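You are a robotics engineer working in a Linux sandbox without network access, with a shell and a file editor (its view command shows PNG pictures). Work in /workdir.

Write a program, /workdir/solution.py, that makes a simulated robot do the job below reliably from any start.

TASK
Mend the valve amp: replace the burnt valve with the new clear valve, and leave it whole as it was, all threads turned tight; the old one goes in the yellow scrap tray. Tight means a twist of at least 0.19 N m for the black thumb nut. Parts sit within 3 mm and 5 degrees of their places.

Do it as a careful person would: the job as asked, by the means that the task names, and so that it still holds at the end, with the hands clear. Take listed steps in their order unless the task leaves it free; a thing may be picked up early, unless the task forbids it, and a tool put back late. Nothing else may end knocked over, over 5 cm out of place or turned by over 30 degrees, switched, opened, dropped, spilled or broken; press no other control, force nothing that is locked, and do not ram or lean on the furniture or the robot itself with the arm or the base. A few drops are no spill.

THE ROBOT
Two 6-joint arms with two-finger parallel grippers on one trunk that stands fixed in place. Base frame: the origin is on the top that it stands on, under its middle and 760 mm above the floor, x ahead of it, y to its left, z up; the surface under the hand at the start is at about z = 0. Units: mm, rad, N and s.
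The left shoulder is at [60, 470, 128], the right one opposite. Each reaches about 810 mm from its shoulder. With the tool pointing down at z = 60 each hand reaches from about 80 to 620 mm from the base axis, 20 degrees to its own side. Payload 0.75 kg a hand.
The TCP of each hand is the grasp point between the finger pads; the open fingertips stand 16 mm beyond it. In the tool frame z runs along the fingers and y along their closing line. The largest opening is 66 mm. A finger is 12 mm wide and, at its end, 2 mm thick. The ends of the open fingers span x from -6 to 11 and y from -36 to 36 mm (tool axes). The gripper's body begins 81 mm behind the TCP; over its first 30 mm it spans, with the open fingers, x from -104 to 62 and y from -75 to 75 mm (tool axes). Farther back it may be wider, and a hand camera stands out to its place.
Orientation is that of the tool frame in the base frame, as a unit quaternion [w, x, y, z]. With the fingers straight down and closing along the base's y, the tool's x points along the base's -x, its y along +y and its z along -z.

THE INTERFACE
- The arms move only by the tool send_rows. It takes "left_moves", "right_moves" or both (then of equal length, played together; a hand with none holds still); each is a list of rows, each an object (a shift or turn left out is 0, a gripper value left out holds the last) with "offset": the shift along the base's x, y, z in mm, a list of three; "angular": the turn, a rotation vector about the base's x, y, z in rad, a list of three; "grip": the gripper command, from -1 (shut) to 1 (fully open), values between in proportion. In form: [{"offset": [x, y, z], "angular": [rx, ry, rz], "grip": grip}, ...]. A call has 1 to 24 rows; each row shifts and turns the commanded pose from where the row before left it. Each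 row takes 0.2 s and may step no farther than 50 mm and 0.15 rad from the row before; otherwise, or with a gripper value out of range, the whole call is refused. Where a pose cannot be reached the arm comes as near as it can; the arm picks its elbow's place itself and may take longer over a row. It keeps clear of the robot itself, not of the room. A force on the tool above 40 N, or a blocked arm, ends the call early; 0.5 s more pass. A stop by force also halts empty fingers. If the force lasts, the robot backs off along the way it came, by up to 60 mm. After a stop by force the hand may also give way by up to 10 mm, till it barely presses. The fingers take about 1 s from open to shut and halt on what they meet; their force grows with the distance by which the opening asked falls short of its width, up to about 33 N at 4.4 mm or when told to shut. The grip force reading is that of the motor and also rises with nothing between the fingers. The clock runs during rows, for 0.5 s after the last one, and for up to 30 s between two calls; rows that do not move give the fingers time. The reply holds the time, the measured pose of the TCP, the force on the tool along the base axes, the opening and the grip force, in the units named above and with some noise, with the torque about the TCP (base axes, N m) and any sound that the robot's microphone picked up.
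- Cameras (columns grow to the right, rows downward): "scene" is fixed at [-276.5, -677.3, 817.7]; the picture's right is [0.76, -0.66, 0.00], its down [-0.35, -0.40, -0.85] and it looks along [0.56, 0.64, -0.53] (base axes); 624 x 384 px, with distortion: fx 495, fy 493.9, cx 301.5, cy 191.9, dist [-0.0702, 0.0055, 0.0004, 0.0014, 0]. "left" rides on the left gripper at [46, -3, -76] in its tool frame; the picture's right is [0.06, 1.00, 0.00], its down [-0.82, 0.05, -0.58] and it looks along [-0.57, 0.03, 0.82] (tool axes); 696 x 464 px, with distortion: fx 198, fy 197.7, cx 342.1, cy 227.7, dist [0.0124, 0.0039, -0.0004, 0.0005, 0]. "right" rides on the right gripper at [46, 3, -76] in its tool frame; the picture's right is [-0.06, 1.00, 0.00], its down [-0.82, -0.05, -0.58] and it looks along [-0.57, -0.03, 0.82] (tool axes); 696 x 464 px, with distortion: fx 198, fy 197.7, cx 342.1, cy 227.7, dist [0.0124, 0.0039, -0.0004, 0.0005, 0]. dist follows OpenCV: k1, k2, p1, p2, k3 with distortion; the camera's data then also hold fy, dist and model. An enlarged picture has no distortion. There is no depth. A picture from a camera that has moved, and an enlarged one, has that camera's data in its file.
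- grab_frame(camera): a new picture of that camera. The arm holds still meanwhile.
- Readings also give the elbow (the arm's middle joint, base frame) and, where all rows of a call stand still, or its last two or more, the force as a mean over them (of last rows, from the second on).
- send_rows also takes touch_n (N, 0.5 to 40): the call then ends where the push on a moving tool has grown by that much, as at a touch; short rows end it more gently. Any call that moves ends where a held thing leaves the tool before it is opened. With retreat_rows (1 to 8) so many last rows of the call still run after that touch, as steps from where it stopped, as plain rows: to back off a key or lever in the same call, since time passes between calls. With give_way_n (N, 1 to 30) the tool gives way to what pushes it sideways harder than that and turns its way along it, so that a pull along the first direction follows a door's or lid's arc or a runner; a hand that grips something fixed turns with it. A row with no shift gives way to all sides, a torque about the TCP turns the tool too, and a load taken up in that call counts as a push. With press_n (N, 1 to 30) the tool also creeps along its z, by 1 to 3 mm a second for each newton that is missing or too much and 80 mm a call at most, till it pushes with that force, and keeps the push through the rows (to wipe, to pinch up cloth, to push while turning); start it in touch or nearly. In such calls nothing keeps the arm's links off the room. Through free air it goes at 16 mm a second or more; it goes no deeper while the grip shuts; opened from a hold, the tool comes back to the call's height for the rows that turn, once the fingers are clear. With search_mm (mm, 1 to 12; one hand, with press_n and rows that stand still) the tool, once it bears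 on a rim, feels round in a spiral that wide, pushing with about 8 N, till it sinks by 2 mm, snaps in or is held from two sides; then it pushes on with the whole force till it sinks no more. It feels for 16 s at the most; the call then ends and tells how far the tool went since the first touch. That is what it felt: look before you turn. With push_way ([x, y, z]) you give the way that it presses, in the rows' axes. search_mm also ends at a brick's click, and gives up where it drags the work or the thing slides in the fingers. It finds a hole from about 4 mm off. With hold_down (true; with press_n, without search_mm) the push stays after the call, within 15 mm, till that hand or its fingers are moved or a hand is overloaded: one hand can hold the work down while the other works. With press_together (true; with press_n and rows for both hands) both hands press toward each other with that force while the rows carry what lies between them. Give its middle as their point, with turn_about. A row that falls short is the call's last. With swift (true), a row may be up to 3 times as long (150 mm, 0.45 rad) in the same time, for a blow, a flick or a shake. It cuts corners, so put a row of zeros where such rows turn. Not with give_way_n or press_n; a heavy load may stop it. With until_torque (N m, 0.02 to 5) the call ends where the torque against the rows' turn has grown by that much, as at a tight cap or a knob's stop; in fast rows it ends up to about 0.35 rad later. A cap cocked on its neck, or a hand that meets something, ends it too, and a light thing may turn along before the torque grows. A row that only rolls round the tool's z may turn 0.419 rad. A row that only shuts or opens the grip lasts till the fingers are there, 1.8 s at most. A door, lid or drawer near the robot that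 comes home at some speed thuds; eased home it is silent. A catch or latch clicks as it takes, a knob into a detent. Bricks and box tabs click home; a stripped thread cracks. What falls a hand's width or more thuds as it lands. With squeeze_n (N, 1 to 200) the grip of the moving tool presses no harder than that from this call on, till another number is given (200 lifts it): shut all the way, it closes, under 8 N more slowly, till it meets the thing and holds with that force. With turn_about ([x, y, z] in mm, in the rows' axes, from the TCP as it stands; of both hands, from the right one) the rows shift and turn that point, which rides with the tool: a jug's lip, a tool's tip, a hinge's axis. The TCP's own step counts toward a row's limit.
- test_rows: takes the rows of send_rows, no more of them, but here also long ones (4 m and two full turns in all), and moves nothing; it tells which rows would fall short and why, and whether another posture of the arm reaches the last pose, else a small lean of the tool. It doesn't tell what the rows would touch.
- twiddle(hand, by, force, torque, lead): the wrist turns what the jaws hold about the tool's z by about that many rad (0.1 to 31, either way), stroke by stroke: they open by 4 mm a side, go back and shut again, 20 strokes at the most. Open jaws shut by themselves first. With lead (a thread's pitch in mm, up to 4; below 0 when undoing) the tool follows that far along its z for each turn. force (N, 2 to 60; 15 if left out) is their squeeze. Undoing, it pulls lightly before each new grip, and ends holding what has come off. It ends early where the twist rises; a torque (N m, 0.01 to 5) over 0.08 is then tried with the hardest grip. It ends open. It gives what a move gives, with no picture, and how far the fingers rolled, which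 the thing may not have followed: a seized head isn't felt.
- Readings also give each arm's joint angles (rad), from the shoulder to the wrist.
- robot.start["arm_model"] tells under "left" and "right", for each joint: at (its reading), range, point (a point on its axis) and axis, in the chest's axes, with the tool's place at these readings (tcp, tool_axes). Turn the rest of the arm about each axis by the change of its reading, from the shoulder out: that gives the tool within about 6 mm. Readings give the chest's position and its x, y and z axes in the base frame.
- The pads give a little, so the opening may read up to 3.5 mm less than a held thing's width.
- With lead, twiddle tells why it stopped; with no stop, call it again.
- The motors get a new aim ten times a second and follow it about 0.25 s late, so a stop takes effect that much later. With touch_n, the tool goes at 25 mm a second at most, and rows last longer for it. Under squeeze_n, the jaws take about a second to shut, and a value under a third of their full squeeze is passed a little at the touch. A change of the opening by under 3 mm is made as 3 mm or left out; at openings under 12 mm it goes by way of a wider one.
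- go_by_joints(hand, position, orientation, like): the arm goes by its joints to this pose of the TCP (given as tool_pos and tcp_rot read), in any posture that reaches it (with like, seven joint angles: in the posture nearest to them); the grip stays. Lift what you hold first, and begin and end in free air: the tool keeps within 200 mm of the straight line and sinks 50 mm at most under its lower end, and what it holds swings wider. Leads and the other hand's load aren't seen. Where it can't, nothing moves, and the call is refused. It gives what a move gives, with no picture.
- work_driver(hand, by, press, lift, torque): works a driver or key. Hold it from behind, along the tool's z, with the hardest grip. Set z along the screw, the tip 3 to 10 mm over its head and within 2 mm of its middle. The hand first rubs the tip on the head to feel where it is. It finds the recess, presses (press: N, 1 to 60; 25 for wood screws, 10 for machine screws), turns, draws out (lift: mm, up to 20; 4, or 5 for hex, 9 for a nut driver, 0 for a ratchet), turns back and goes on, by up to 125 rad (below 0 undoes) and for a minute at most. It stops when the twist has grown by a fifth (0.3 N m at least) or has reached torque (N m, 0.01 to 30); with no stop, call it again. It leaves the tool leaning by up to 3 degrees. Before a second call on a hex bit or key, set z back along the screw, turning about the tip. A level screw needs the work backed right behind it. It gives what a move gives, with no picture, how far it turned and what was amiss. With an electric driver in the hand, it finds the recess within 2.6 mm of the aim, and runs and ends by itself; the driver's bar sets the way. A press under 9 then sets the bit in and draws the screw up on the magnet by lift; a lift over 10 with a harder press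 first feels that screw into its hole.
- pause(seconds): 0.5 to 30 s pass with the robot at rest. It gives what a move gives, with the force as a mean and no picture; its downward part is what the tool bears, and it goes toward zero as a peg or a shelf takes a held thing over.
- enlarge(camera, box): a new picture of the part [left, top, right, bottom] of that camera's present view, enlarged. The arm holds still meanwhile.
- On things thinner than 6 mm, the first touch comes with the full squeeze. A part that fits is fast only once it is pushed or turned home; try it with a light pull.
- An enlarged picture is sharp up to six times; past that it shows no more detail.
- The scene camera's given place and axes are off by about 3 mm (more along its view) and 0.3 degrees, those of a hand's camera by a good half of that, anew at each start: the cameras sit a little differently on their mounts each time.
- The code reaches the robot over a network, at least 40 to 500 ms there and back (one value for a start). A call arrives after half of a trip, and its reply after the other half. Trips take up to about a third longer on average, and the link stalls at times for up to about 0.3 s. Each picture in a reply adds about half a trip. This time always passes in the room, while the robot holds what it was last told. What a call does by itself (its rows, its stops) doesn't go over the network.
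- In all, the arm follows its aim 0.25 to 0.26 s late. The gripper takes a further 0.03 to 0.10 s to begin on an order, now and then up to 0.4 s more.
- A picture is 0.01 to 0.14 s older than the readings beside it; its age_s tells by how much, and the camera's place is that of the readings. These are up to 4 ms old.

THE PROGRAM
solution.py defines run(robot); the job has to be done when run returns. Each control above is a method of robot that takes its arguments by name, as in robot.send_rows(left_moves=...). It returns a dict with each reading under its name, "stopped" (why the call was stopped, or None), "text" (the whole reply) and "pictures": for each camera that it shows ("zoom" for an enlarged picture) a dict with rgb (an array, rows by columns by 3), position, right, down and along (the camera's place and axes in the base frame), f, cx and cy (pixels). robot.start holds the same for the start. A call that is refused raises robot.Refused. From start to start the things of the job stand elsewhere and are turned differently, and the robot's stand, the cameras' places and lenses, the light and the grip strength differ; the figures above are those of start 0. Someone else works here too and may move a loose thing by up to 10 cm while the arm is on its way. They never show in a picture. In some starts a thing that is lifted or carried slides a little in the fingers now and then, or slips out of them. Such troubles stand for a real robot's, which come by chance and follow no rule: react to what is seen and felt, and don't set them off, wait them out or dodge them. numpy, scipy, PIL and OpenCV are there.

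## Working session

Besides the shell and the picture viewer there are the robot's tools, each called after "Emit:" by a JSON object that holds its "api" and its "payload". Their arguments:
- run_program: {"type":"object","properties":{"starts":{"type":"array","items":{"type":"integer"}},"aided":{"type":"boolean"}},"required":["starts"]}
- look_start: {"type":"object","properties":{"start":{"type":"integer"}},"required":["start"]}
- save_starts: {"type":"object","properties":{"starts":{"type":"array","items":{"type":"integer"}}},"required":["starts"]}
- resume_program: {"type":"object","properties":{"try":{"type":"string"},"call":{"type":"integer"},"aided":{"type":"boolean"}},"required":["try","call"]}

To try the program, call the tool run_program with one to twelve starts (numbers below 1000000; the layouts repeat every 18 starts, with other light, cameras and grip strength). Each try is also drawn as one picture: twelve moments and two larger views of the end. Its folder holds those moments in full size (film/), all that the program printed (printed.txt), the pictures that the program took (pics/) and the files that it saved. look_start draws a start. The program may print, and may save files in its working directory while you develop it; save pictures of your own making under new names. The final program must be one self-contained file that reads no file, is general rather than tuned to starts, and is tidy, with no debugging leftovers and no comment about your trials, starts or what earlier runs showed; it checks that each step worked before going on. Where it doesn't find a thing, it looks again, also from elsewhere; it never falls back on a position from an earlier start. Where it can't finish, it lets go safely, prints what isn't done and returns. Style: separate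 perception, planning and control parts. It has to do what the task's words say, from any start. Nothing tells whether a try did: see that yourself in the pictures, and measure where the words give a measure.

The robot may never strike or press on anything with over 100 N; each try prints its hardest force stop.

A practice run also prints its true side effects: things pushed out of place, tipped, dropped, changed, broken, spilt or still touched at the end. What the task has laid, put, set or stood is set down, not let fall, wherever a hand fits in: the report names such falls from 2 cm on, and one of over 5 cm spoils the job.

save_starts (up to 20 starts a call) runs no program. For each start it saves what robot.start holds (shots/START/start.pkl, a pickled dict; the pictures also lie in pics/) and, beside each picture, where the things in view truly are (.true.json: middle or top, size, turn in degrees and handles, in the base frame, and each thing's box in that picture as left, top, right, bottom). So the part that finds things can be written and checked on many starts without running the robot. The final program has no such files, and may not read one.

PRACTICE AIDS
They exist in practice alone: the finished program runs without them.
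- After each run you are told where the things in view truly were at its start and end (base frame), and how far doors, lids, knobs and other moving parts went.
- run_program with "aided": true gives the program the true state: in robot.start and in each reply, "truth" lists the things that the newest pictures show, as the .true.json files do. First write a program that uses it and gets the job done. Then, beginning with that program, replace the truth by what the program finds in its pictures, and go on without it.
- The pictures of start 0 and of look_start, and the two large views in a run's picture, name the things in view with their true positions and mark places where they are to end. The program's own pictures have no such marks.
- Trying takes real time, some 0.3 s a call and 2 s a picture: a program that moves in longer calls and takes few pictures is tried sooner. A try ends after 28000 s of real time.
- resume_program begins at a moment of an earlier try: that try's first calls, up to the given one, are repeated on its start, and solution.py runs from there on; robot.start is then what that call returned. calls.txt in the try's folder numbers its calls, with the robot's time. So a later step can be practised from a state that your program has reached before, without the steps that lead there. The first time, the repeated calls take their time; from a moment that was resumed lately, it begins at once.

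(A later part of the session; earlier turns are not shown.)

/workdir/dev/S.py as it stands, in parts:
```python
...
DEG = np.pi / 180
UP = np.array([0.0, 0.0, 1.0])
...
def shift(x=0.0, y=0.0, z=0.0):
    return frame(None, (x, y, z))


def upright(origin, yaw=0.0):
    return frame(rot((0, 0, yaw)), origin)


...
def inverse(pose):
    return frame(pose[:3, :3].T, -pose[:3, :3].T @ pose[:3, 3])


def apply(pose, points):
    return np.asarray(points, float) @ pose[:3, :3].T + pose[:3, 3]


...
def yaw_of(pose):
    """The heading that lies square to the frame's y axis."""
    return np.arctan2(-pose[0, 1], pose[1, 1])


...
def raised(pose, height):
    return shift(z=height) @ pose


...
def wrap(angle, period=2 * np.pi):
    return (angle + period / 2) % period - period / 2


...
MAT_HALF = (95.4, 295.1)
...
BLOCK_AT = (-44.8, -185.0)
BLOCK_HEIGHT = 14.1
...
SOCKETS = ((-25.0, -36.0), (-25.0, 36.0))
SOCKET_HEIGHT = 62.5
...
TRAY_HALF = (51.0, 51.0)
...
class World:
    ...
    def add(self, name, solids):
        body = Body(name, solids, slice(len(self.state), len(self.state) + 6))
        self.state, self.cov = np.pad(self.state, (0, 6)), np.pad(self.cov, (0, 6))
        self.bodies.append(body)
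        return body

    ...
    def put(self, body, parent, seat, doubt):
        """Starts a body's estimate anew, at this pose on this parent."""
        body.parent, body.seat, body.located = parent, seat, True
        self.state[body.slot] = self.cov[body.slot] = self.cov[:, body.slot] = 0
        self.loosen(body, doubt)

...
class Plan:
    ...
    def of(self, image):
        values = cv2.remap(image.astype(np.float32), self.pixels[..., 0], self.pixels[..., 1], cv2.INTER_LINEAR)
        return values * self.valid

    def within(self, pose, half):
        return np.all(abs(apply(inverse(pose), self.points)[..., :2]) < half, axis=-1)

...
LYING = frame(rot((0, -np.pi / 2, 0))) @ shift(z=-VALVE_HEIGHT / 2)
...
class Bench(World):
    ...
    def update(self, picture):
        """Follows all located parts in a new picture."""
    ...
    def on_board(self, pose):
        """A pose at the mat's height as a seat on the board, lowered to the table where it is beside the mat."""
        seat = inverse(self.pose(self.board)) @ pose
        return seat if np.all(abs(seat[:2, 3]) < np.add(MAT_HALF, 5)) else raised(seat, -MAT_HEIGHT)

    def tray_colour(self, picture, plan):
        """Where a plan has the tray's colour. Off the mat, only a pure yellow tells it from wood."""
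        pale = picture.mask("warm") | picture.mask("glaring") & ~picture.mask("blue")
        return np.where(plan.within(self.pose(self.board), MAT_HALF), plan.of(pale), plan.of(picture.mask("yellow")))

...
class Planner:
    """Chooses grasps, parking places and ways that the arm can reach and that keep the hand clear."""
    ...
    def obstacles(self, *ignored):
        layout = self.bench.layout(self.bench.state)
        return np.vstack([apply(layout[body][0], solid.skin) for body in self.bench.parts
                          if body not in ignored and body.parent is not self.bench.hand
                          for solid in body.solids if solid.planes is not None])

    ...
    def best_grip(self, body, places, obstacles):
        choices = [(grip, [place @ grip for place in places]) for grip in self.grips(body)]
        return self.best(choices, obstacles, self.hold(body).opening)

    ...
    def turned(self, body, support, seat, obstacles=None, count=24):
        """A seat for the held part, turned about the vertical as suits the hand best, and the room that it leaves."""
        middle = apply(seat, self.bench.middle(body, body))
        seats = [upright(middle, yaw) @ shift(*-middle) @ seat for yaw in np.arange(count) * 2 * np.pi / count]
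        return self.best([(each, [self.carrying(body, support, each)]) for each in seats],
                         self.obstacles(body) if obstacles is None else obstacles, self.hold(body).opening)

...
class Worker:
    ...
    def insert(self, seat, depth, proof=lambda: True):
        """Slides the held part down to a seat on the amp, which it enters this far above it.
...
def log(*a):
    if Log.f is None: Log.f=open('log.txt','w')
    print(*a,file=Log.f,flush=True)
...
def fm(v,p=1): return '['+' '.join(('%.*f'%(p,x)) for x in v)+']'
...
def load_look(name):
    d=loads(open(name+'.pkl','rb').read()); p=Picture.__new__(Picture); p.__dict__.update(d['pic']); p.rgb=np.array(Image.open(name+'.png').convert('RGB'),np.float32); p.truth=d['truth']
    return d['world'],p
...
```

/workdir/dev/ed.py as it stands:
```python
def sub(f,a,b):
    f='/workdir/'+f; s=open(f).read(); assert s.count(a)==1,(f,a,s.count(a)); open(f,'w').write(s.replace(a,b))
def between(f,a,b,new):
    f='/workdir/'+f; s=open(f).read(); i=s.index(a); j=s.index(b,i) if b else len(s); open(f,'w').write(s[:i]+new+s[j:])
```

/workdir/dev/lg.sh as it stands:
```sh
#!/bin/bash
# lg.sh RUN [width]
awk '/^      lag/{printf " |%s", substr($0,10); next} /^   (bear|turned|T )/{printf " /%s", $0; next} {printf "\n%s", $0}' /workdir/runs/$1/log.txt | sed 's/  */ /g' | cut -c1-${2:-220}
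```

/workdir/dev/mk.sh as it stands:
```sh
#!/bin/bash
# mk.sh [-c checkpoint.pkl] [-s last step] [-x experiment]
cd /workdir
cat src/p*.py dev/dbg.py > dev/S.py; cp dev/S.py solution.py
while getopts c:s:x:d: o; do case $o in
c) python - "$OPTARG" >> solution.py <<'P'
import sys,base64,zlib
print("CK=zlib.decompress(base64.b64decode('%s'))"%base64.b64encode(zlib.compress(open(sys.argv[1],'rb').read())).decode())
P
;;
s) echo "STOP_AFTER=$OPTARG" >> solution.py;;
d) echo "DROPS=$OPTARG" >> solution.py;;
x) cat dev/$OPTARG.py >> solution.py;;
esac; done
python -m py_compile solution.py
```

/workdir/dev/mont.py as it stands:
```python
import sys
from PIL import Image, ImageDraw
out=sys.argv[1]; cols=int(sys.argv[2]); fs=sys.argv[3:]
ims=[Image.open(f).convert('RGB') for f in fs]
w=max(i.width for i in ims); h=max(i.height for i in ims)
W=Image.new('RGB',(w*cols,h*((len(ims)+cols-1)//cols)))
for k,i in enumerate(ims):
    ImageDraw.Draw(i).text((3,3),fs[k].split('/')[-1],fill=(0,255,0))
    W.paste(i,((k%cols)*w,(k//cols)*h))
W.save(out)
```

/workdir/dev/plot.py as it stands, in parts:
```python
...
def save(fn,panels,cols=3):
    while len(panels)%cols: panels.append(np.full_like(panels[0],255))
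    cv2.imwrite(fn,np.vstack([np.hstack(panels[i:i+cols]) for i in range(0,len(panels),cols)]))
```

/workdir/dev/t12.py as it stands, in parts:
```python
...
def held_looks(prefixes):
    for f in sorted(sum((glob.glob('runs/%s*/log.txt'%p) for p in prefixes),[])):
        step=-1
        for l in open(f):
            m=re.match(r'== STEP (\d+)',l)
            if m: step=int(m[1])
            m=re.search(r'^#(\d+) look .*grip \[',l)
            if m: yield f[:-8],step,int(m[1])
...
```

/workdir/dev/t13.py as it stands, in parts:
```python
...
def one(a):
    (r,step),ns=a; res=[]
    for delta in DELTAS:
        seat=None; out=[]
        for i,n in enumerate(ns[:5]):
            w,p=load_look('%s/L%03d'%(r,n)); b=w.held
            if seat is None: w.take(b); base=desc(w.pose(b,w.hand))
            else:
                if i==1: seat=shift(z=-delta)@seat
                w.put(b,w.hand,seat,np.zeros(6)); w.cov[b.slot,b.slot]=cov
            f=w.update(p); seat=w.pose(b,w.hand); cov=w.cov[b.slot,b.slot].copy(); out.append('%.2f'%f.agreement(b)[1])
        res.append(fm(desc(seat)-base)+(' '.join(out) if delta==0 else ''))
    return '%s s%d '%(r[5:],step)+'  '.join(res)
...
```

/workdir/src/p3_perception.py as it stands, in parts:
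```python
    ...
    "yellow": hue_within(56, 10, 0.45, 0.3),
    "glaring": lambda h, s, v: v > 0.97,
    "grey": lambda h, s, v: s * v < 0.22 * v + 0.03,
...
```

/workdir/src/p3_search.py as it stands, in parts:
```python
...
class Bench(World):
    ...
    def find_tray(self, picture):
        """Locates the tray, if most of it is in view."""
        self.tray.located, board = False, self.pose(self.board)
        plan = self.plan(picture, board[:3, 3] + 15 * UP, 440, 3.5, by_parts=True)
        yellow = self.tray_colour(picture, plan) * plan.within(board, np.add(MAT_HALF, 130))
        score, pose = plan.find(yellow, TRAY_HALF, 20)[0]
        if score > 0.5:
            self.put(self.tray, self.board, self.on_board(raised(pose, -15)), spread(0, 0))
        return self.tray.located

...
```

```bash
cd /workdir && cat > dev/l2.sh <<'E'
#!/bin/bash
# l2.sh RUN : compact log
bash /workdir/dev/lg.sh $1 900 | sed 's/corr \[[^]]*\]//; s/ T \[[^]]*\]//; s/ | \[[-0-9 ]*\]//; s/\/ T \(red valve amp\|valve amp leaflet\|steel valve guard \[26\|clear valve \[240.0, 18\)[^/]*//g' | cut -c1-${2:-230}
E
bash dev/l2.sh 037_start17 | awk '/confirm/{f=1} f'
```

```text
 confirm True [263.4 91.9 76.0 75.7 -64.2 76.5] mid [269.0 58.4 76.3] / T clear valve [220.0, -35.0, 54.0] -90.0 0 / T burnt valve [264.0, 63.0, 76.0] 178.0 92
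- reach
- travel
#231 2r [-3.4 0.2 1.3] -0.00 t 325.2 p [247.2 30.8 285.6] J6 1.173 F [-2.0 7.1 -4.0] op 65.9 0.0
#232 5r [0.0 0.0 0.0] 1.68 t 326.8 p [248.2 29.9 287.0] J6 2.843 F [-0.8 0.6 -0.1] op 65.9 0.1
#233 8r [24.5 6.7 -146.4] 0.06 t 329.0 p [272.0 37.2 139.4] J6 2.864 F [2.1 -4.6 1.3] op 65.9 0.0
#234 1r [0.0 0.0 0.0] 0.00 g46 t 330.0 p [272.0 37.0 137.0] J6 2.864 F [2.5 -5.4 1.4] op 46.1 0.0
#235 look board:44/1.00 amp:220/0.68 guard:37/0.81 nut0:33/0.48 nut1:27/0.48 burnt:57/0.63 v1:31/0.42 new:25/0.52 | hand [6.5 -112.5 127.0 18.8 3.1 98.9] 
#236 look board:15/0.27 amp:382/0.61 guard:44/0.93 burnt:200/0.77 v1:62/0.45 | hand [6.5 -112.4 127.0 18.8 2.9 98.9] 
#237 3r [-5.9 0.2 -26.7] 0.02 t 332.4 p [269.0 39.7 115.5] J6 2.896 F [0.7 -2.1 1.6] op 46.1 0.0
#238 6r [2.6 -1.1 -35.9] 0.00 t 334.2 p [269.7 38.0 80.0] J6 2.911 F [0.9 -2.8 1.7] op 46.1 0.1
#239 look board:43/0.95 amp:192/0.73 nut0:17/0.47 nut1:19/0.42 burnt:89/0.84 v1:35/0.40 new:47/0.62 | hand [3.6 -111.7 70.3 20.7 3.7 100.6] 
#240 2r [2.9 -2.8 6.4] -0.01 t 335.7 p [269.7 38.4 82.2] J6 2.908 F [-2.9 6.2 -0.5] op 46.1 0.1
#241 2r [-0.7 1.9 -3.4] 0.01 t 336.7 p [270.6 38.7 82.2] J6 2.908 F [-1.3 2.2 0.0] op 46.1 0.0
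#242 2r [-1.4 -0.6 -0.4] 0.00 t 337.7 p [270.1 38.3 81.9] J6 2.915 F [0.4 -1.2 1.5] op 46.1 0.0
 settled [-0.1 0.2 -0.9 0.2 0.3 -0.2] beside 0.26 sag [1 -15 -16 0 6 -0] play [5 7 12 3 2 4]
#243 1r [0.0 0.0 0.0] 0.00 g0 squeeze_n=200 t 338.9 p [269.1 39.2 82.1] J6 2.915 F [-1.3 2.2 2.7] op 27.4 32.4
- lift
#244 5r [0.8 -0.6 25.2] -0.00 t 340.5 p [269.9 38.7 96.2] J6 2.909 F [-0.1 3.4 -2.8] op 27.4 33.0
#245 2r [0.4 0.3 19.1] 0.00 t 341.7 p [270.3 37.7 116.6] J6 2.901 F [-2.3 3.5 -2.2] op 27.4 33.1
 not shown burnt 65/0.54
#246 look board:44/1.00 amp:128/0.84 nut0:33/0.45 nut1:8/0.62 burnt:66/0.64 v1:14/0.57 new:33/0.64 | hand [5.0 -111.9 107.0 21.4 3.8 100.6]  | held [-4.1 -61.3 101.2 78.0 -65.2 76.3] grip [7.1 0.2 51.3 0.2 69.7 -0.0] / T burnt val
- travel
#247 5r [-4.2 4.2 129.3] 0.00 t 344.4 p [270.1 38.1 246.3] J6 2.899 F [2.9 -5.0 1.6] op 27.4 33.3
#248 8r [0.0 0.0 0.0] -2.87 t 346.6 p [269.7 39.0 248.5] J6 0.023 F [1.9 -3.3 0.3] op 27.4 33.2
#249 8r [25.1 -101.4 -45.0] -0.07 t 348.8 p [291.9 -63.2 195.8] J6 0.003 F [4.2 -9.3 2.5] op 27.4 32.8
- spot
 not shown burnt 65/0.65
#250 look board:54/0.57 burnt:67/0.78 new:14/1.00 | hand [27.1 -212.2 186.6 -17.9 -7.4 -66.5]  | held [47.2 -259.4 178.6 -51.4 -77.5 -52.0] grip [6.9 0.2 51.5 0.2 69.4 -0.0] / T burnt valve [301.0, -84.0, 190.0] 24.0 90
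 tray True [44.4 -240.9 0.2 -0.0 0.1 86.5]
- travel
#251 12r [15.4 -16.1 -134.2] -0.47 t 352.8 p [309.2 -74.4 76.5] J6 -0.604 F [1.3 -1.7 1.1] op 27.4 33.2
 not shown burnt 64/0.64
#252 look board:33/0.88 burnt:67/0.73 new:52/0.81 | hand [45.1 -223.8 68.0 -21.2 0.2 -93.2]  | held [42.0 -275.3 61.3 -71.7 -68.7 -72.2] grip [7.0 0.2 51.6 0.2 69.3 -0.0] / T burnt valve [308.0, -97.0, 71.0] -10.0 91
#253 5r [4.6 2.2 -34.8] 0.00 t 354.9 p [308.5 -74.8 41.7] J6 -0.630 F [-0.1 1.0 2.4] op 27.4 32.8
#254 5r [0.8 0.5 -7.8] 0.00 t 356.5 p [309.8 -77.2 38.9] J6 -0.639 F [0.4 -2.5 5.8] op 27.4 32.6
- release
#255 2r [-0.4 -7.1 14.0] -0.00 t 357.5 p [309.8 -76.8 37.9] J6 -0.641 F [0.5 -3.0 0.6] op 27.4 32.5 / bear 0 [-0.0 -0.4 1.0 -0.0 0.0 -0.0]
#256 1r [0.0 0.0 0.0] 0.00 g46 t 358.5 p [310.0 -76.7 37.9] J6 -0.641 F [0.4 -2.3 -0.4] op 46.4 0.0
#257 8r [1.1 0.3 64.5] 0.00 t 360.7 p [310.0 -77.4 90.3] J6 -0.609 F [0.3 1.1 -3.1] op 46.4 0.0
#258 look board:28/0.89 burnt:62/0.66 new:57/0.82 | hand [45.7 -226.8 81.8 -21.2 1.4 -93.8] 
#259 look burnt:190/0.78 | hand [45.6 -226.8 81.7 -21.1 1.5 -93.8] 
== STEP 7 plug in the new valve call 259
cpu 25.408924217
```

```bash
cd /workdir && cat > dev/t14.py <<'E'
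import sys; sys.path.insert(0,'/workdir/dev'); from S import *
import glob,re
def find(w,picture,neutral):
    w.tray.located, board = False, w.pose(w.board)
    plan = w.plan(picture, board[:3, 3] + 15 * UP, 440, 3.5, by_parts=True)
    yellow = w.tray_colour(picture, plan) * plan.within(board, np.add(MAT_HALF, 130))
    score, pose = plan.find(yellow+neutral*~plan.valid, TRAY_HALF, 20)[0]
    s=w.on_board(raised(pose,-15)); return '%.2f '%score+fm([s[0,3]-44,s[1,3]+232,wrap(yaw_of(s),np.pi/2)/DEG],0)
for f in sorted(sum((glob.glob('runs/%s*/log.txt'%p) for p in sys.argv[1:]),[])):
    for l in open(f):
        m=re.search(r'^#(\d+) look',l)
        if m: n=int(m[1])
        if l.startswith('   tray '):
            w,p=load_look('%s/L%03d'%(f[:-8],n)); w.update(p); print(f[5:-8],n,*[find(w,p,x).ljust(22) for x in(0,0.3,0.5)])
E
python dev/t14.py 033 036 037
```

```text
033_start10 5 0.71 [-12 -8 7]        0.63 [-2 -11 -2]       0.58 [-2 -11 -2]      
033_start10 205 0.84 [-0 6 0]          0.77 [-0 2 3]          0.73 [-0 2 3]         
033_start14 5 0.69 [-15 -14 3]       0.57 [-2 -12 0]        0.51 [-2 -12 0]       
033_start14 211 0.84 [1 4 0]           0.77 [1 4 0]           0.73 [1 4 0]          
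033_start17 5 0.64 [-12 -2 -21]      0.55 [-8 -2 -21]       0.51 [-1 -12 -3]      
033_start17 198 0.82 [2 5 -0]          0.77 [2 5 -0]          0.73 [2 5 -0]         
036_start101 5 0.73 [-3 -11 3]        0.65 [-3 -11 0]        0.60 [-3 -11 -6]      
036_start101 207 0.83 [-1 1 5]          0.77 [2 1 5]           0.72 [2 1 5]          
036_start102 5 0.62 [-12 -1 -23]      0.53 [-12 -5 43]       0.50 [-2 -12 -2]      
036_start102 208 0.82 [2 5 -0]          0.76 [2 5 -0]          0.72 [2 5 3]          
036_start103 5 0.62 [-15 -1 -29]      0.54 [-15 -5 43]       0.49 [-15 -5 43]      
036_start103 207 0.81 [-1 5 2]          0.77 [-1 5 2]          0.73 [-1 5 2]         
036_start104 5 0.66 [-11 -3 20]       0.58 [-3 -13 -1]       0.53 [-3 -13 -1]      
036_start104 212 0.83 [2 4 -0]          0.78 [2 4 -0]          0.74 [2 4 -0]         
036_start105 5 0.51 [-26 1 -45]       0.44 [-23 -3 39]       0.39 [-23 -3 39]      
036_start105 194 0.83 [-1 6 -2]         0.77 [-1 6 -2]         0.74 [-1 6 -2]        
036_start106 5 0.74 [-6 -13 -4]       0.64 [-3 -13 -4]       0.58 [-3 -13 -4]      
036_start106 197 0.82 [4 -5 3]          0.76 [4 -5 3]          0.72 [4 -5 3]         
036_start107 5 0.66 [-8 -1 -21]       0.57 [-8 -1 -21]       0.53 [-4 -12 -3]      
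036_start107 211 0.83 [1 5 -0]          0.77 [1 5 -0]          0.73 [1 5 -0]         
036_start108 5 0.68 [-9 -2 15]        0.60 [-6 -2 -18]       0.56 [-6 -2 -18]      
036_start108 204 0.81 [2 5 2]           0.75 [2 5 2]           0.71 [2 5 2]          
037_start17 250 0.63 [0 -9 -4]         0.61 [0 -9 -4]         0.59 [0 -5 2]         
```

```bash
cd /workdir && cat > /tmp/a.py <<'E'
import sys; sys.path.insert(0,'/workdir/dev'); from S import *
ims=[]
for n in('036_start105/L005','036_start103/L005','036_start105/L194','037_start17/L250'):
    w,p=load_look('runs/'+n); w.update(p); w.tray.located=False; board=w.pose(w.board)
    plan=w.plan(p,apply(board,(44,-232,15)),120,0.7,by_parts=True)
    rgb=np.dstack([plan.of(p.rgb[...,k]) for k in range(3)]); y=w.tray_colour(p,plan)
    c=int(120/.7); h=int(51/.7); rgb=np.ascontiguousarray(rgb.astype(np.uint8)); cv2.rectangle(rgb,(c-h,c-h),(c+h,c+h),(255,0,255),1)
    ims.append(np.vstack([rgb,np.dstack([y*255]*3).astype(np.uint8)]))
Image.fromarray(np.hstack(ims)).save('v/m.png')
E
python /tmp/a.py
```

```text
(no output)
```

View /workdir/v/m.png

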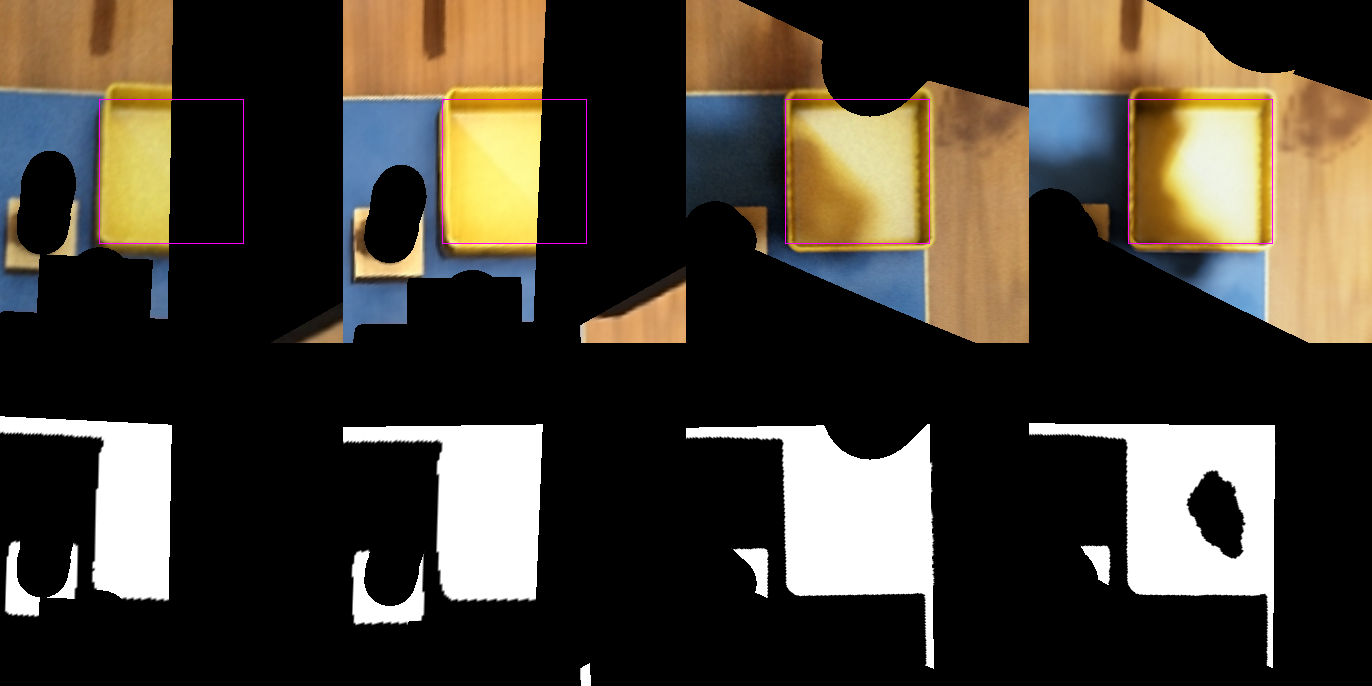

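```bash
cd /workdir && cat > /tmp/a.py <<'E'
import sys; sys.path.insert(0,'/workdir/dev'); from S import *
w,p=load_look('runs/037_start17/L250'); w.update(p); board=w.pose(w.board)
plan=w.plan(p,apply(board,(70,-232,15)),12,6)
print(np.dstack([plan.of(p.rgb[...,k]) for k in range(3)]).reshape(-1,3)[::3])
E
python /tmp/a.py
```

```text
[[238.92 243.57 225.33]
 [239.03 240.38 201.91]
 [238.03 243.97 224.  ]
 [239.55 233.35 152.34]
 [238.   242.   221.1 ]
 [239.22 243.44 230.22]
 [239.12 242.   210.88]
 [238.19 242.3  225.42]
 [240.06 236.09 163.66]]
```

```bash
cd /workdir && python - <<'E'
import sys; sys.path.insert(0,'dev')
from ed import *
sub('src/p3_perception.py','v > 0.97','v > 0.9')
f='src/p3_search.py'
sub(f,'''plan.find(yellow, TRAY_HALF, 20)[0]
        if score > 0.5:''','''plan.find(yellow + 0.5 * ~plan.valid, TRAY_HALF, 20)[0]
        if score > 0.47:''')
E
bash dev/mk.sh -c runs/036_start105/$(grep "STEP 7" runs/036_start105/log.txt | awk '{printf "ck%03d.pkl",$NF}') -s 7 -d "{7:('mid',0.05)}"; grep "STEP 7" runs/036_start10[568]/log.txt
```

```text
runs/036_start105/log.txt:== STEP 7 plug in the new valve call 202
runs/036_start106/log.txt:== STEP 7 plug in the new valve call 205
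runs/036_start108/log.txt:== STEP 7 plug in the new valve call 212
```

Emit:
{"api": "resume_program", "payload": {"try": "036_start105", "call": 202, "aided": true}}

```text
start 105: the program ran to its end; ended at 463 s after 136 calls; force stops 0; side effects: none; picture: runs/038_start105/film.png
truly, at the start (base frame, mm): red valve amp middle [258.0, 150.0, 88.0], turned -90.0 degrees; steel valve guard middle [240.0, 150.0, 146.0], turned -90.0 degrees; clear valve middle [240.0, 186.0, 103.0], turned -90.0 degrees; clear valve middle [220.0, -35.0, 54.0], turned -90.0 degrees; black thumb nut middle [240.0, 242.0, 158.0], turned -90.0 degrees; black thumb nut middle [240.0, 58.0, 158.0], turned -90.0 degrees; burnt valve middle [240.0, 114.0, 103.0], turned -90.0 degrees; amp scrap top [309.0, -82.0, 15.0], turned -90.0 degrees; valve amp leaflet middle [464.0, 356.0, 133.0], turned -90.0 degrees; music box lid middle [268.0, -630.0, 80.0], turned to -0.0 degrees (shut 0.0, open 100.0); coffee mill crank middle [490.0, -383.0, 101.0], turned to 0.0 degrees (shut 0.0, open 360.0); coffee bean jar middle [470.0, -470.0, 50.0], turned -90.0 degrees; soda stand head middle [530.0, 70.0, 385.0], slid to 0.0 (shut 0.0, open 150.0); music box crank middle [280.0, -657.0, 40.0], turned to 0.0 degrees (shut 0.0, open 360.0); music box middle [270.0, -630.0, 38.0], turned -90.0 degrees; soda siphon stand gas button middle [530.0, 70.0, 411.0], slid to -0.0 (shut 0.0, open 6.0)
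truly, at the end (base frame, mm): red valve amp middle [258.0, 150.0, 88.0], turned -90.0 degrees; steel valve guard middle [265.0, 346.0, 18.0], turned 0.0 degrees; clear valve middle [240.0, 186.0, 103.0], turned -90.0 degrees; clear valve middle [65.0, 9.0, 16.0], turned -4.0 degrees; black thumb nut middle [285.0, 421.0, 17.0], turned -78.0 degrees; black thumb nut middle [241.0, 420.0, 17.0], turned -80.0 degrees; burnt valve middle [308.0, -71.0, 31.0], turned -173.0 degrees; amp scrap top [309.0, -83.0, 15.0], turned -90.0 degrees; music box lid middle [268.0, -630.0, 80.0], turned to -0.0 degrees (shut 0.0, open 100.0); soda stand head middle [530.0, 70.0, 385.0], slid to 0.0 (shut 0.0, open 150.0); soda siphon stand gas button middle [530.0, 70.0, 411.0], slid to -0.0 (shut 0.0, open 6.0); coffee mill crank middle [490.0, -383.0, 101.0], turned to 0.0 degrees (shut 0.0, open 360.0); repair work board middle [265.0, 150.0, 13.0], turned -90.0 degrees; coffee bean jar middle [470.0, -470.0, 50.0], turned -90.0 degrees; music box crank middle [280.0, -657.0, 40.0], turned to 0.0 degrees (shut 0.0, open 360.0); music box middle [270.0, -630.0, 38.0], turned -90.0 degrees
truly, parts that move: music box lid turns from 0 (shut) to 100 (open) degrees: -0 at the start, -0 to -0 on the way, -0 at the end; coffee mill crank turns from 0 (shut) to 360 (open) degrees: 0 at the start, 0 to 0 on the way, 0 at the end; soda stand head slides from 0 (shut) to 150 (open) mm: 0 at the start, 0 to 0 on the way, 0 at the end; music box crank turns from 0 (shut) to 360 (open) degrees: 0 at the start, 0 to 0 on the way, 0 at the end; soda siphon stand gas button slides from 0 (shut) to 6 (open) mm: -0 at the start, -0 to -0 on the way, -0 at the end
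Trouble: the new valve has left the fingers.
Trouble: the hand can't get at the new valve.
Trouble: the hand can't get at the new valve.
Trouble: the hand can't get at the new valve.
Trouble: the hand can't get at the new valve.
Not done: plug in the new valve; put the guard back; screw the first thumb nut tight; screw the second thumb nut tight; take the hand away.
```

```bash
cd /workdir && bash dev/l2.sh 038_start105 | grep -E "patches|confirm|TROUBLE"; python dev/mont.py v/m.png 2 $(ls runs/038_start105/*s.png | head -2) $(ls runs/038_start105/*s.png | tail -1) $(ls runs/038_start105/*c.png | tail -1); python - <<'E'
import sys; sys.path.insert(0,'/workdir/dev'); from S import *
w,p=load_look('runs/037_start17/L250'); print(np.degrees(w.chain.limits))
E
```

```text
!! TROUBLE Trouble the new valve has left the fingers
 patches new ['[295 -102 32]', '[296 -105 28]', '[262 186 79]', '[174 161 79]']
 patches new ['[174 148 79]', '[174 31 79]', '[264 15 29]', '[298 -100 32]']
 patches new ['[179 28 79]', '[296 -82 29]', '[295 -80 32]', '[191 18 29]']
 patches new ['[234 81 79]', '[304 15 28]', '[235 -30 32]', '[298 -100 32]']
 patches new ['[262 186 79]', '[177 163 79]', '[298 -105 32]', '[299 -107 28]']
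 patches new ['[197 178 79]', '[269 218 79]', '[235 -32 32]', '[236 -35 28]']
 patches new ['[294 -107 28]', '[295 -104 32]', '[240 -34 32]', '[416 253 17]']
 patches new ['[204 273 28]', '[177 176 79]', '[296 -115 28]', '[295 -109 32]']
 patches new ['[212 193 79]', '[238 -27 32]', '[187 338 41]', '[189 340 28]']
 patches new ['[297 238 79]', '[295 -109 32]', '[217 373 41]', '[304 370 41]']
 patches new ['[212 201 79]', '[271 -22 28]', '[177 191 79]', '[259 41 79]']
 patches new ['[212 198 79]', '[219 31 79]', '[172 191 79]', '[235 -42 32]']
 patches new ['[299 128 79]', '[302 236 79]', '[466 443 17]', '[509 495 17]']
 confirm True [333.8 222.1 81.5 -3.2 -97.3 -2.6] mid [300.1 224.3 77.2] / T clear valve [65.0, 9.0, 16.0] -4.0 92 / T burnt valve [308.0, -71.0, 31.0] -173.0 92 
!! TROUBLE Trouble the hand can't get at the new valve
!! TROUBLE Trouble the hand can't get at the new valve
!! TROUBLE Trouble the hand can't get at the new valve
!! TROUBLE Trouble the hand can't get at the new valve
[[-175.  175.]
 [-104.   70.]
 [   2.  178.]
 [-175.  175.]
 [-105.  126.]
 [-175.  175.]]
```

View /workdir/v/m.png

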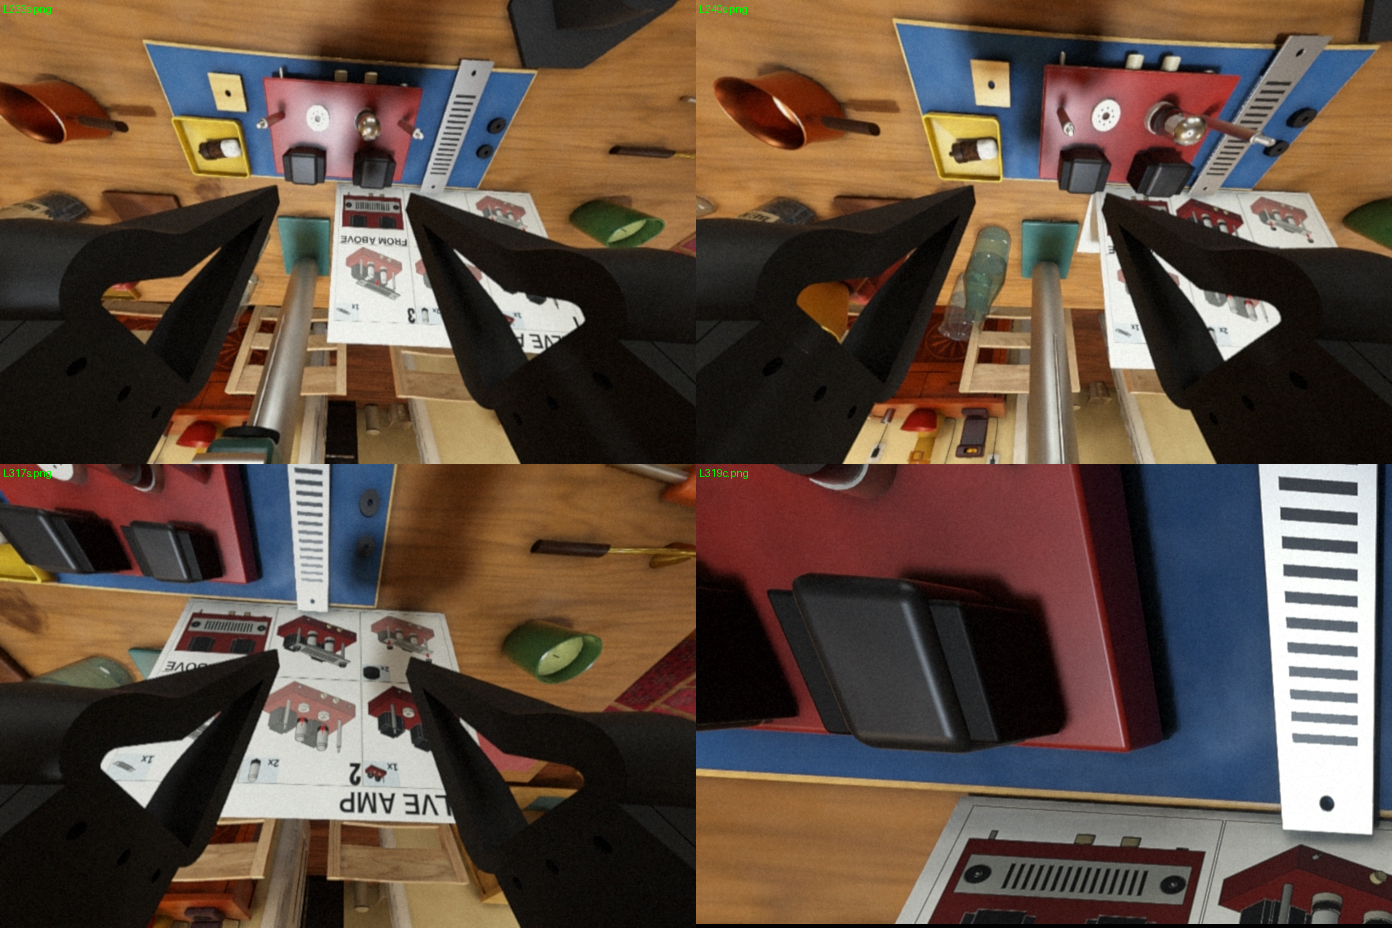

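```bash
cd /workdir && cat > dev/t15.py <<'E'
import sys; sys.path.insert(0,'/workdir/dev'); from S import *
w,p=load_look('runs/038_start105/L233s'); P=Planner(w); v=w.spare
for pos in [(200,-90,27),(150,-35,16),(100,20,16),(80,-80,16),(290,0,27),(265,100,77),(200,114,77),(220,-190,16)]:
    out=[]
    for yaw in range(0,360,45):
        w.put(v,None,upright(pos,yaw*DEG)@LYING,np.zeros(6))
        g,room=P.best_grip(v,[w.pose(v)],P.obstacles(v))
        if g is None: out.append('   --   '); continue
        w.put(v,w.hand,inverse(g),np.zeros(6))
        s,r2=P.turned(v,w.amp,w.pose(w.board,w.amp)@shift(*BLOCK_AT,BLOCK_HEIGHT))
        s,r3=P.turned(v,w.amp,shift(*SOCKETS[0],SOCKET_HEIGHT+8))
        out.append('%3.0f/%2.0f/%2.0f'%(room,r2,r3))
    print(pos,*out)
E
python dev/t15.py
```

```text
(200, -90, 27)  -2/12/12    --       --       --       --     -4/12/12 -11/12/12  -3/12/12
(150, -35, 16)  12/12/11  10/12/12    --       --     -1/12/12 -40/12/12  -7/12/12  12/12/12
(100, 20, 16)  12/12/11  12/12/12  12/12/12   8/12/12 -33/12/12 -16/12/12   6/12/12  12/12/11
(80, -80, 16)  12/12/11    --       --       --     12/12/12  11/12/12  12/12/12  12/12/11
(290, 0, 27) -20/12/12  -4/12/12    --       --    -47/12/12 -38/12/12 -30/12/12 -41/12/12
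(265, 100, 77)  -9/12/12  -6/12/12 -16/12/12 -12/12/12 -11/12/12 -12/12/12 -11/12/12 -11/12/12
(200, 114, 77)   5/12/12   4/12/12 -10/12/12 -12/12/12  -5/12/12 -13/12/12 -12/12/12   2/12/12
(220, -190, 16)    --       --       --       --       --       --      7/12/12  12/12/12
```

```bash
cd /workdir && wc -l src/*.py && cat src/p1_geometry.py src/p2_parts.py
```

```text
  166 src/p1_geometry.py
  103 src/p2_parts.py
  361 src/p3_perception.py
  319 src/p3_search.py
  227 src/p4_planning.py
  225 src/p5_control.py
  508 src/p6_job.py
 1909 total
"""Mend the valve amp: guard off, burnt valve to the scrap tray, new valve in, guard and nuts back.

Units are mm, rad, N and s. Poses are 4 x 4 matrices, twists are (shift, turn) six-vectors.
"""
from contextlib import suppress

import cv2
import numpy as np
from numpy.linalg import norm
from scipy.ndimage import gaussian_filter1d
from scipy.spatial import ConvexHull, cKDTree
from scipy.spatial.transform import Rotation

DEG = np.pi / 180
UP = np.array([0.0, 0.0, 1.0])


class Trouble(Exception):
    """A step did not work."""


# ======================================================================================
# Geometry
# ======================================================================================

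def rot(vector):
    return cv2.Rodrigues(np.array(vector, float))[0]


def rotvec(matrix):
    return Rotation.from_matrix(matrix).as_rotvec()


def frame(rotation=None, origin=(0, 0, 0)):
    pose = np.eye(4)
    pose[:3, 3] = origin
    if rotation is not None:
        pose[:3, :3] = rotation
    return pose


def quaternion_frame(quaternion, origin):
    return frame(Rotation.from_quat(np.roll(quaternion, -1)).as_matrix(), origin)


def quaternion_of(pose):
    return np.roll(Rotation.from_matrix(pose[:3, :3]).as_quat(), 1)


def axes_frame(axes, origin):
    return frame(Rotation.from_matrix(np.array(axes, float).T).as_matrix(), origin)


def shift(x=0.0, y=0.0, z=0.0):
    return frame(None, (x, y, z))


def upright(origin, yaw=0.0):
    return frame(rot((0, 0, yaw)), origin)


def small(twist):
    return frame(rot(twist[3:]), twist[:3])


def inverse(pose):
    return frame(pose[:3, :3].T, -pose[:3, :3].T @ pose[:3, 3])


def apply(pose, points):
    return np.asarray(points, float) @ pose[:3, :3].T + pose[:3, 3]


def gap(start, goal):
    """The shift and turn, in base axes, that lead from one pose to another."""
    return np.r_[goal[:3, 3] - start[:3, 3], rotvec(goal[:3, :3] @ start[:3, :3].T)]


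def moved(pose, twist):
    return frame(rot(twist[3:]) @ pose[:3, :3], pose[:3, 3] + twist[:3])


def twist_map(pose):
    """Maps a twist in a frame's own axes to the same motion about the base's origin."""
    result = np.zeros((6, 6))
    result[:3, :3] = result[3:, 3:] = pose[:3, :3]
    result[:3, 3:] = np.cross(pose[:3, 3], pose[:3, :3].T).T
    return result


def yaw_of(pose):
    """The heading that lies square to the frame's y axis."""
    return np.arctan2(-pose[0, 1], pose[1, 1])


def tilt_of(pose):
    return np.arccos(min(abs(pose[2, 2]), 1.0))


def raised(pose, height):
    return shift(z=height) @ pose


def heading_way(yaw):
    return np.array([np.cos(yaw), np.sin(yaw), 0.0])


def spread(sideways, height, tilt=0.0, yaw=0.0):
    """The standard deviations of a pose, given in mm and degrees."""
    return np.array([sideways, sideways, height, tilt * DEG, tilt * DEG, yaw * DEG])


def wrap(angle, period=2 * np.pi):
    return (angle + period / 2) % period - period / 2


def pointing_down(point, yaw, lean=0.0):
    """A tool pose with the camera behind the fingers, which lean forward along the heading."""
    return frame(rot((0, 0, yaw)) @ rot((0, np.pi - lean, 0)), point)


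class Chain:
    """The kinematics of one arm, from the robot's own description of it."""

    def __init__(self, start, side):
        model = start["arm_model"][side]
        chest = axes_frame(start["chest axes"], start["chest position"])
        self.live = [i for i, axis in enumerate(model["axis"]) if norm(axis) > 0.5]
        self.zero = np.array(model["at"])[self.live]
        self.limits = np.array(model["range"])[self.live]
        self.points = apply(chest, np.array(model["point"])[self.live])
        axes = np.array(model["axis"])[self.live] @ chest[:3, :3].T
        self.axes = axes / norm(axes, axis=1, keepdims=True)
        self.tool = chest @ axes_frame(model["tool_axes"], model["tcp"])
        self.shoulder = self.points[1]

    def forward(self, joints):
        """The tool's pose, and each joint's twist about the base's origin as a column."""
        pose, axes, points = np.eye(4), [], []
        for axis, point, angle in zip(self.axes, self.points, joints - self.zero):
            axes.append(pose[:3, :3] @ axis)
            points.append(apply(pose, point))
            turn = rot(axis * angle)
            pose = pose @ frame(turn, point - turn @ point)
        return pose @ self.tool, np.hstack([np.cross(points, axes), axes]).T

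    def solve(self, goal, joints):
        """The joint angles next to the given ones that reach the goal, or None."""
        for _ in range(25):
            pose, twists = self.forward(joints)
            error = gap(pose, goal)
            if norm(error[:3]) < 0.01 and norm(error[3:]) < 5e-5:
                return joints
            twists[:3] += np.cross(twists[3:].T, pose[:3, 3]).T
            step = np.linalg.lstsq(twists, error, rcond=None)[0]
            joints = joints + step * min(1.0, 0.4 / norm(step))
        return None

    def torques(self, joints, force):
        """The joint torques (N m) with which the tool exerts this force."""
        pose, twists = self.forward(joints)
        return (twists[:3].T + np.cross(twists[3:].T, pose[:3, 3])) @ force / 1000

    def allows(self, joints, margin=0.05):
        return joints is not None and bool(np.all((joints > self.limits[:, 0] + margin)
                                                  & (joints < self.limits[:, 1] - margin)))


# ======================================================================================
# The parts: their shapes, each in its own frame with z up
# ======================================================================================

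class Solid:
    """A convex piece of a part, or a flat marking on it.

    The cue says how its outline stands out in a picture (None: it only hides other things);
    clear is how far from that outline, in mm, no other edge can be taken for it.
    """

    def __init__(self, points, cue=None, clear=0.0):
        self.points, self.cue, self.clear = np.array(points, float), cue, clear
        self.planes, self.skin = None, self.points
        if np.ptp(self.points[:, 2]) > 0:
            hull = ConvexHull(self.points)
            self.planes = np.unique(hull.equations.round(5), axis=0)
            steps = np.ceil(np.ptp(self.points, axis=0).max() / 5)
            mixes = [(a, b, steps - a - b) for a in np.arange(steps + 1) for b in np.arange(steps + 1 - a)]
            skin = (np.array(mixes) / steps @ self.points[hull.simplices]).reshape(-1, 3)
            self.skin = skin[np.unique(np.round(skin / 5), axis=0, return_index=True)[1]]


def box(half_x, half_y, heights, at=(0, 0), radius=0.0):
    """The corners of a box whose upright edges may be rounded."""
    angles = np.radians([a + b for a in (0, 90, 180, 270) for b in (1, 30, 60, 89)])
    ways = np.column_stack([np.cos(angles), np.sin(angles)])
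    rim = at + np.sign(ways) * (half_x - radius, half_y - radius) + radius * ways
    return [(x, y, z) for x, y in np.unique(rim, axis=0) for z in heights]


def soft_box(half_x, half_y, heights, at, radius):
    """The corners of a box whose upright and upper edges are rounded."""
    points = box(half_x, half_y, heights[:1], at, radius)
    for angle in np.radians([0, 30, 60, 90]):
        inset = radius * (1 - np.cos(angle))
        points += box(half_x - inset, half_y - inset, [heights[1] - radius * (1 - np.sin(angle))], at, radius - inset)
    return points


def lathe(profile, at=(0, 0)):
    angles = np.arange(32) * np.pi / 16
    return [(at[0] + r * np.cos(a), at[1] + r * np.sin(a), z) for r, z in profile for a in angles]


def cylinder(radius, heights, at=(0, 0)):
    return lathe([(radius, z) for z in heights], at)


MAT_HALF = (95.4, 295.1)
MAT_HEIGHT = 11.0
BLOCK_AT = (-44.8, -185.0)
BLOCK_HEIGHT = 14.1
CHASSIS_HALF = (69.95, 114.75)
CHASSIS_HEIGHT = 50.3
STUDS = ((-25.0, -92.0), (-25.0, 92.0))
STUD_HEIGHT = 153.0
SOCKETS = ((-25.0, -36.0), (-25.0, 36.0))
SOCKET_HEIGHT = 62.5
GUARD_AT = (-25.0, 0.0)
GUARD_HALF = (23.9, 105.85)
GUARD_HEIGHT = 141.0
GUARD_PLATE = 2.2
GUARD_DEPTH = 13.0
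SLOT_PITCH = 9.0
NUT_RADIUS = 12.25
NUT_HEIGHT = 12.0
THREAD_LENGTH = 6.0
THREAD_PITCH = 1.0
VALVE_RADIUS = 15.8
GLASS_RADIUS = 14.45
VALVE_HEIGHT = 68.0
PIN_LENGTH = 11.5
CONTACT_LENGTH = 8.5
TRAY_HALF = (51.0, 51.0)
TRAY_FLOOR = 4.0
TRAY_HEIGHT = 20.0

BOARD = [Solid(box(*MAT_HALF, [0]), "blue", 60),
         Solid(box(23.9, 23.9, [0, BLOCK_HEIGHT], BLOCK_AT), "warm", 15)]
AMP = [Solid(soft_box(*CHASSIS_HALF, [7.7, CHASSIS_HEIGHT], (0, 0), 3), "red", 60),
       Solid(box(7, 100, [14, 34], (-77, 0))),
       *(Solid(box(20.5, 31.6, [CHASSIS_HEIGHT, 95.1], (43, y), 1), "dark", 4) for y in (-55, 55)),
       *(Solid(soft_box(25, 21.7, [CHASSIS_HEIGHT, 101], (43, y), 6)) for y in (-55, 55)),
       *(Solid(cylinder(17.1, [CHASSIS_HEIGHT, SOCKET_HEIGHT], at)) for at in SOCKETS),
       *(Solid(cylinder(17.1, [SOCKET_HEIGHT], at), "light", 4) for at in SOCKETS),
       *(Solid(cylinder(4.6, [SOCKET_HEIGHT], at), "dark", 2.5) for at in SOCKETS),
       *(Solid(cylinder(5.4, [CHASSIS_HEIGHT, GUARD_HEIGHT - 3], at), "any", 3) for at in STUDS),
       *(Solid(cylinder(3, [GUARD_HEIGHT - 3, STUD_HEIGHT - 1.5], at)) for at in STUDS),
       *(Solid(cylinder(2.05, [STUD_HEIGHT], at), "light", 1.5) for at in STUDS)]
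GUARD = [Solid(box(*GUARD_HALF, [-GUARD_PLATE, 0]), "any", 8),
         Solid(box(GUARD_HALF[0], 80, [-GUARD_DEPTH, -GUARD_PLATE])),
         *(Solid(box(15.92, 1.94, [0], (0, SLOT_PITCH * i)), "dark", 2.5) for i in range(-7, 8))]
NUT = [Solid(cylinder(NUT_RADIUS, [0, NUT_HEIGHT]), "any", 6),
       Solid(cylinder(NUT_RADIUS, [NUT_HEIGHT]), "any", 3),
       Solid(cylinder(3.2, [NUT_HEIGHT]), "dark", 3)]
VALVE = [Solid(cylinder(VALVE_RADIUS, [0, 17.4]), "dark", 4),
         Solid(lathe([(GLASS_RADIUS, 17.4), (GLASS_RADIUS, 56), (12.5, 63), (3, VALVE_HEIGHT)]), "any", 4)]
TRAY = [Solid(box(*TRAY_HALF, [0, TRAY_FLOOR])),
        *(Solid(box(2, TRAY_HALF[1], [0, TRAY_HEIGHT], (side * (TRAY_HALF[0] - 2), 0))) for side in (-1, 1)),
        *(Solid(box(TRAY_HALF[0], 2, [0, TRAY_HEIGHT], (0, side * (TRAY_HALF[1] - 2)))) for side in (-1, 1))]
```

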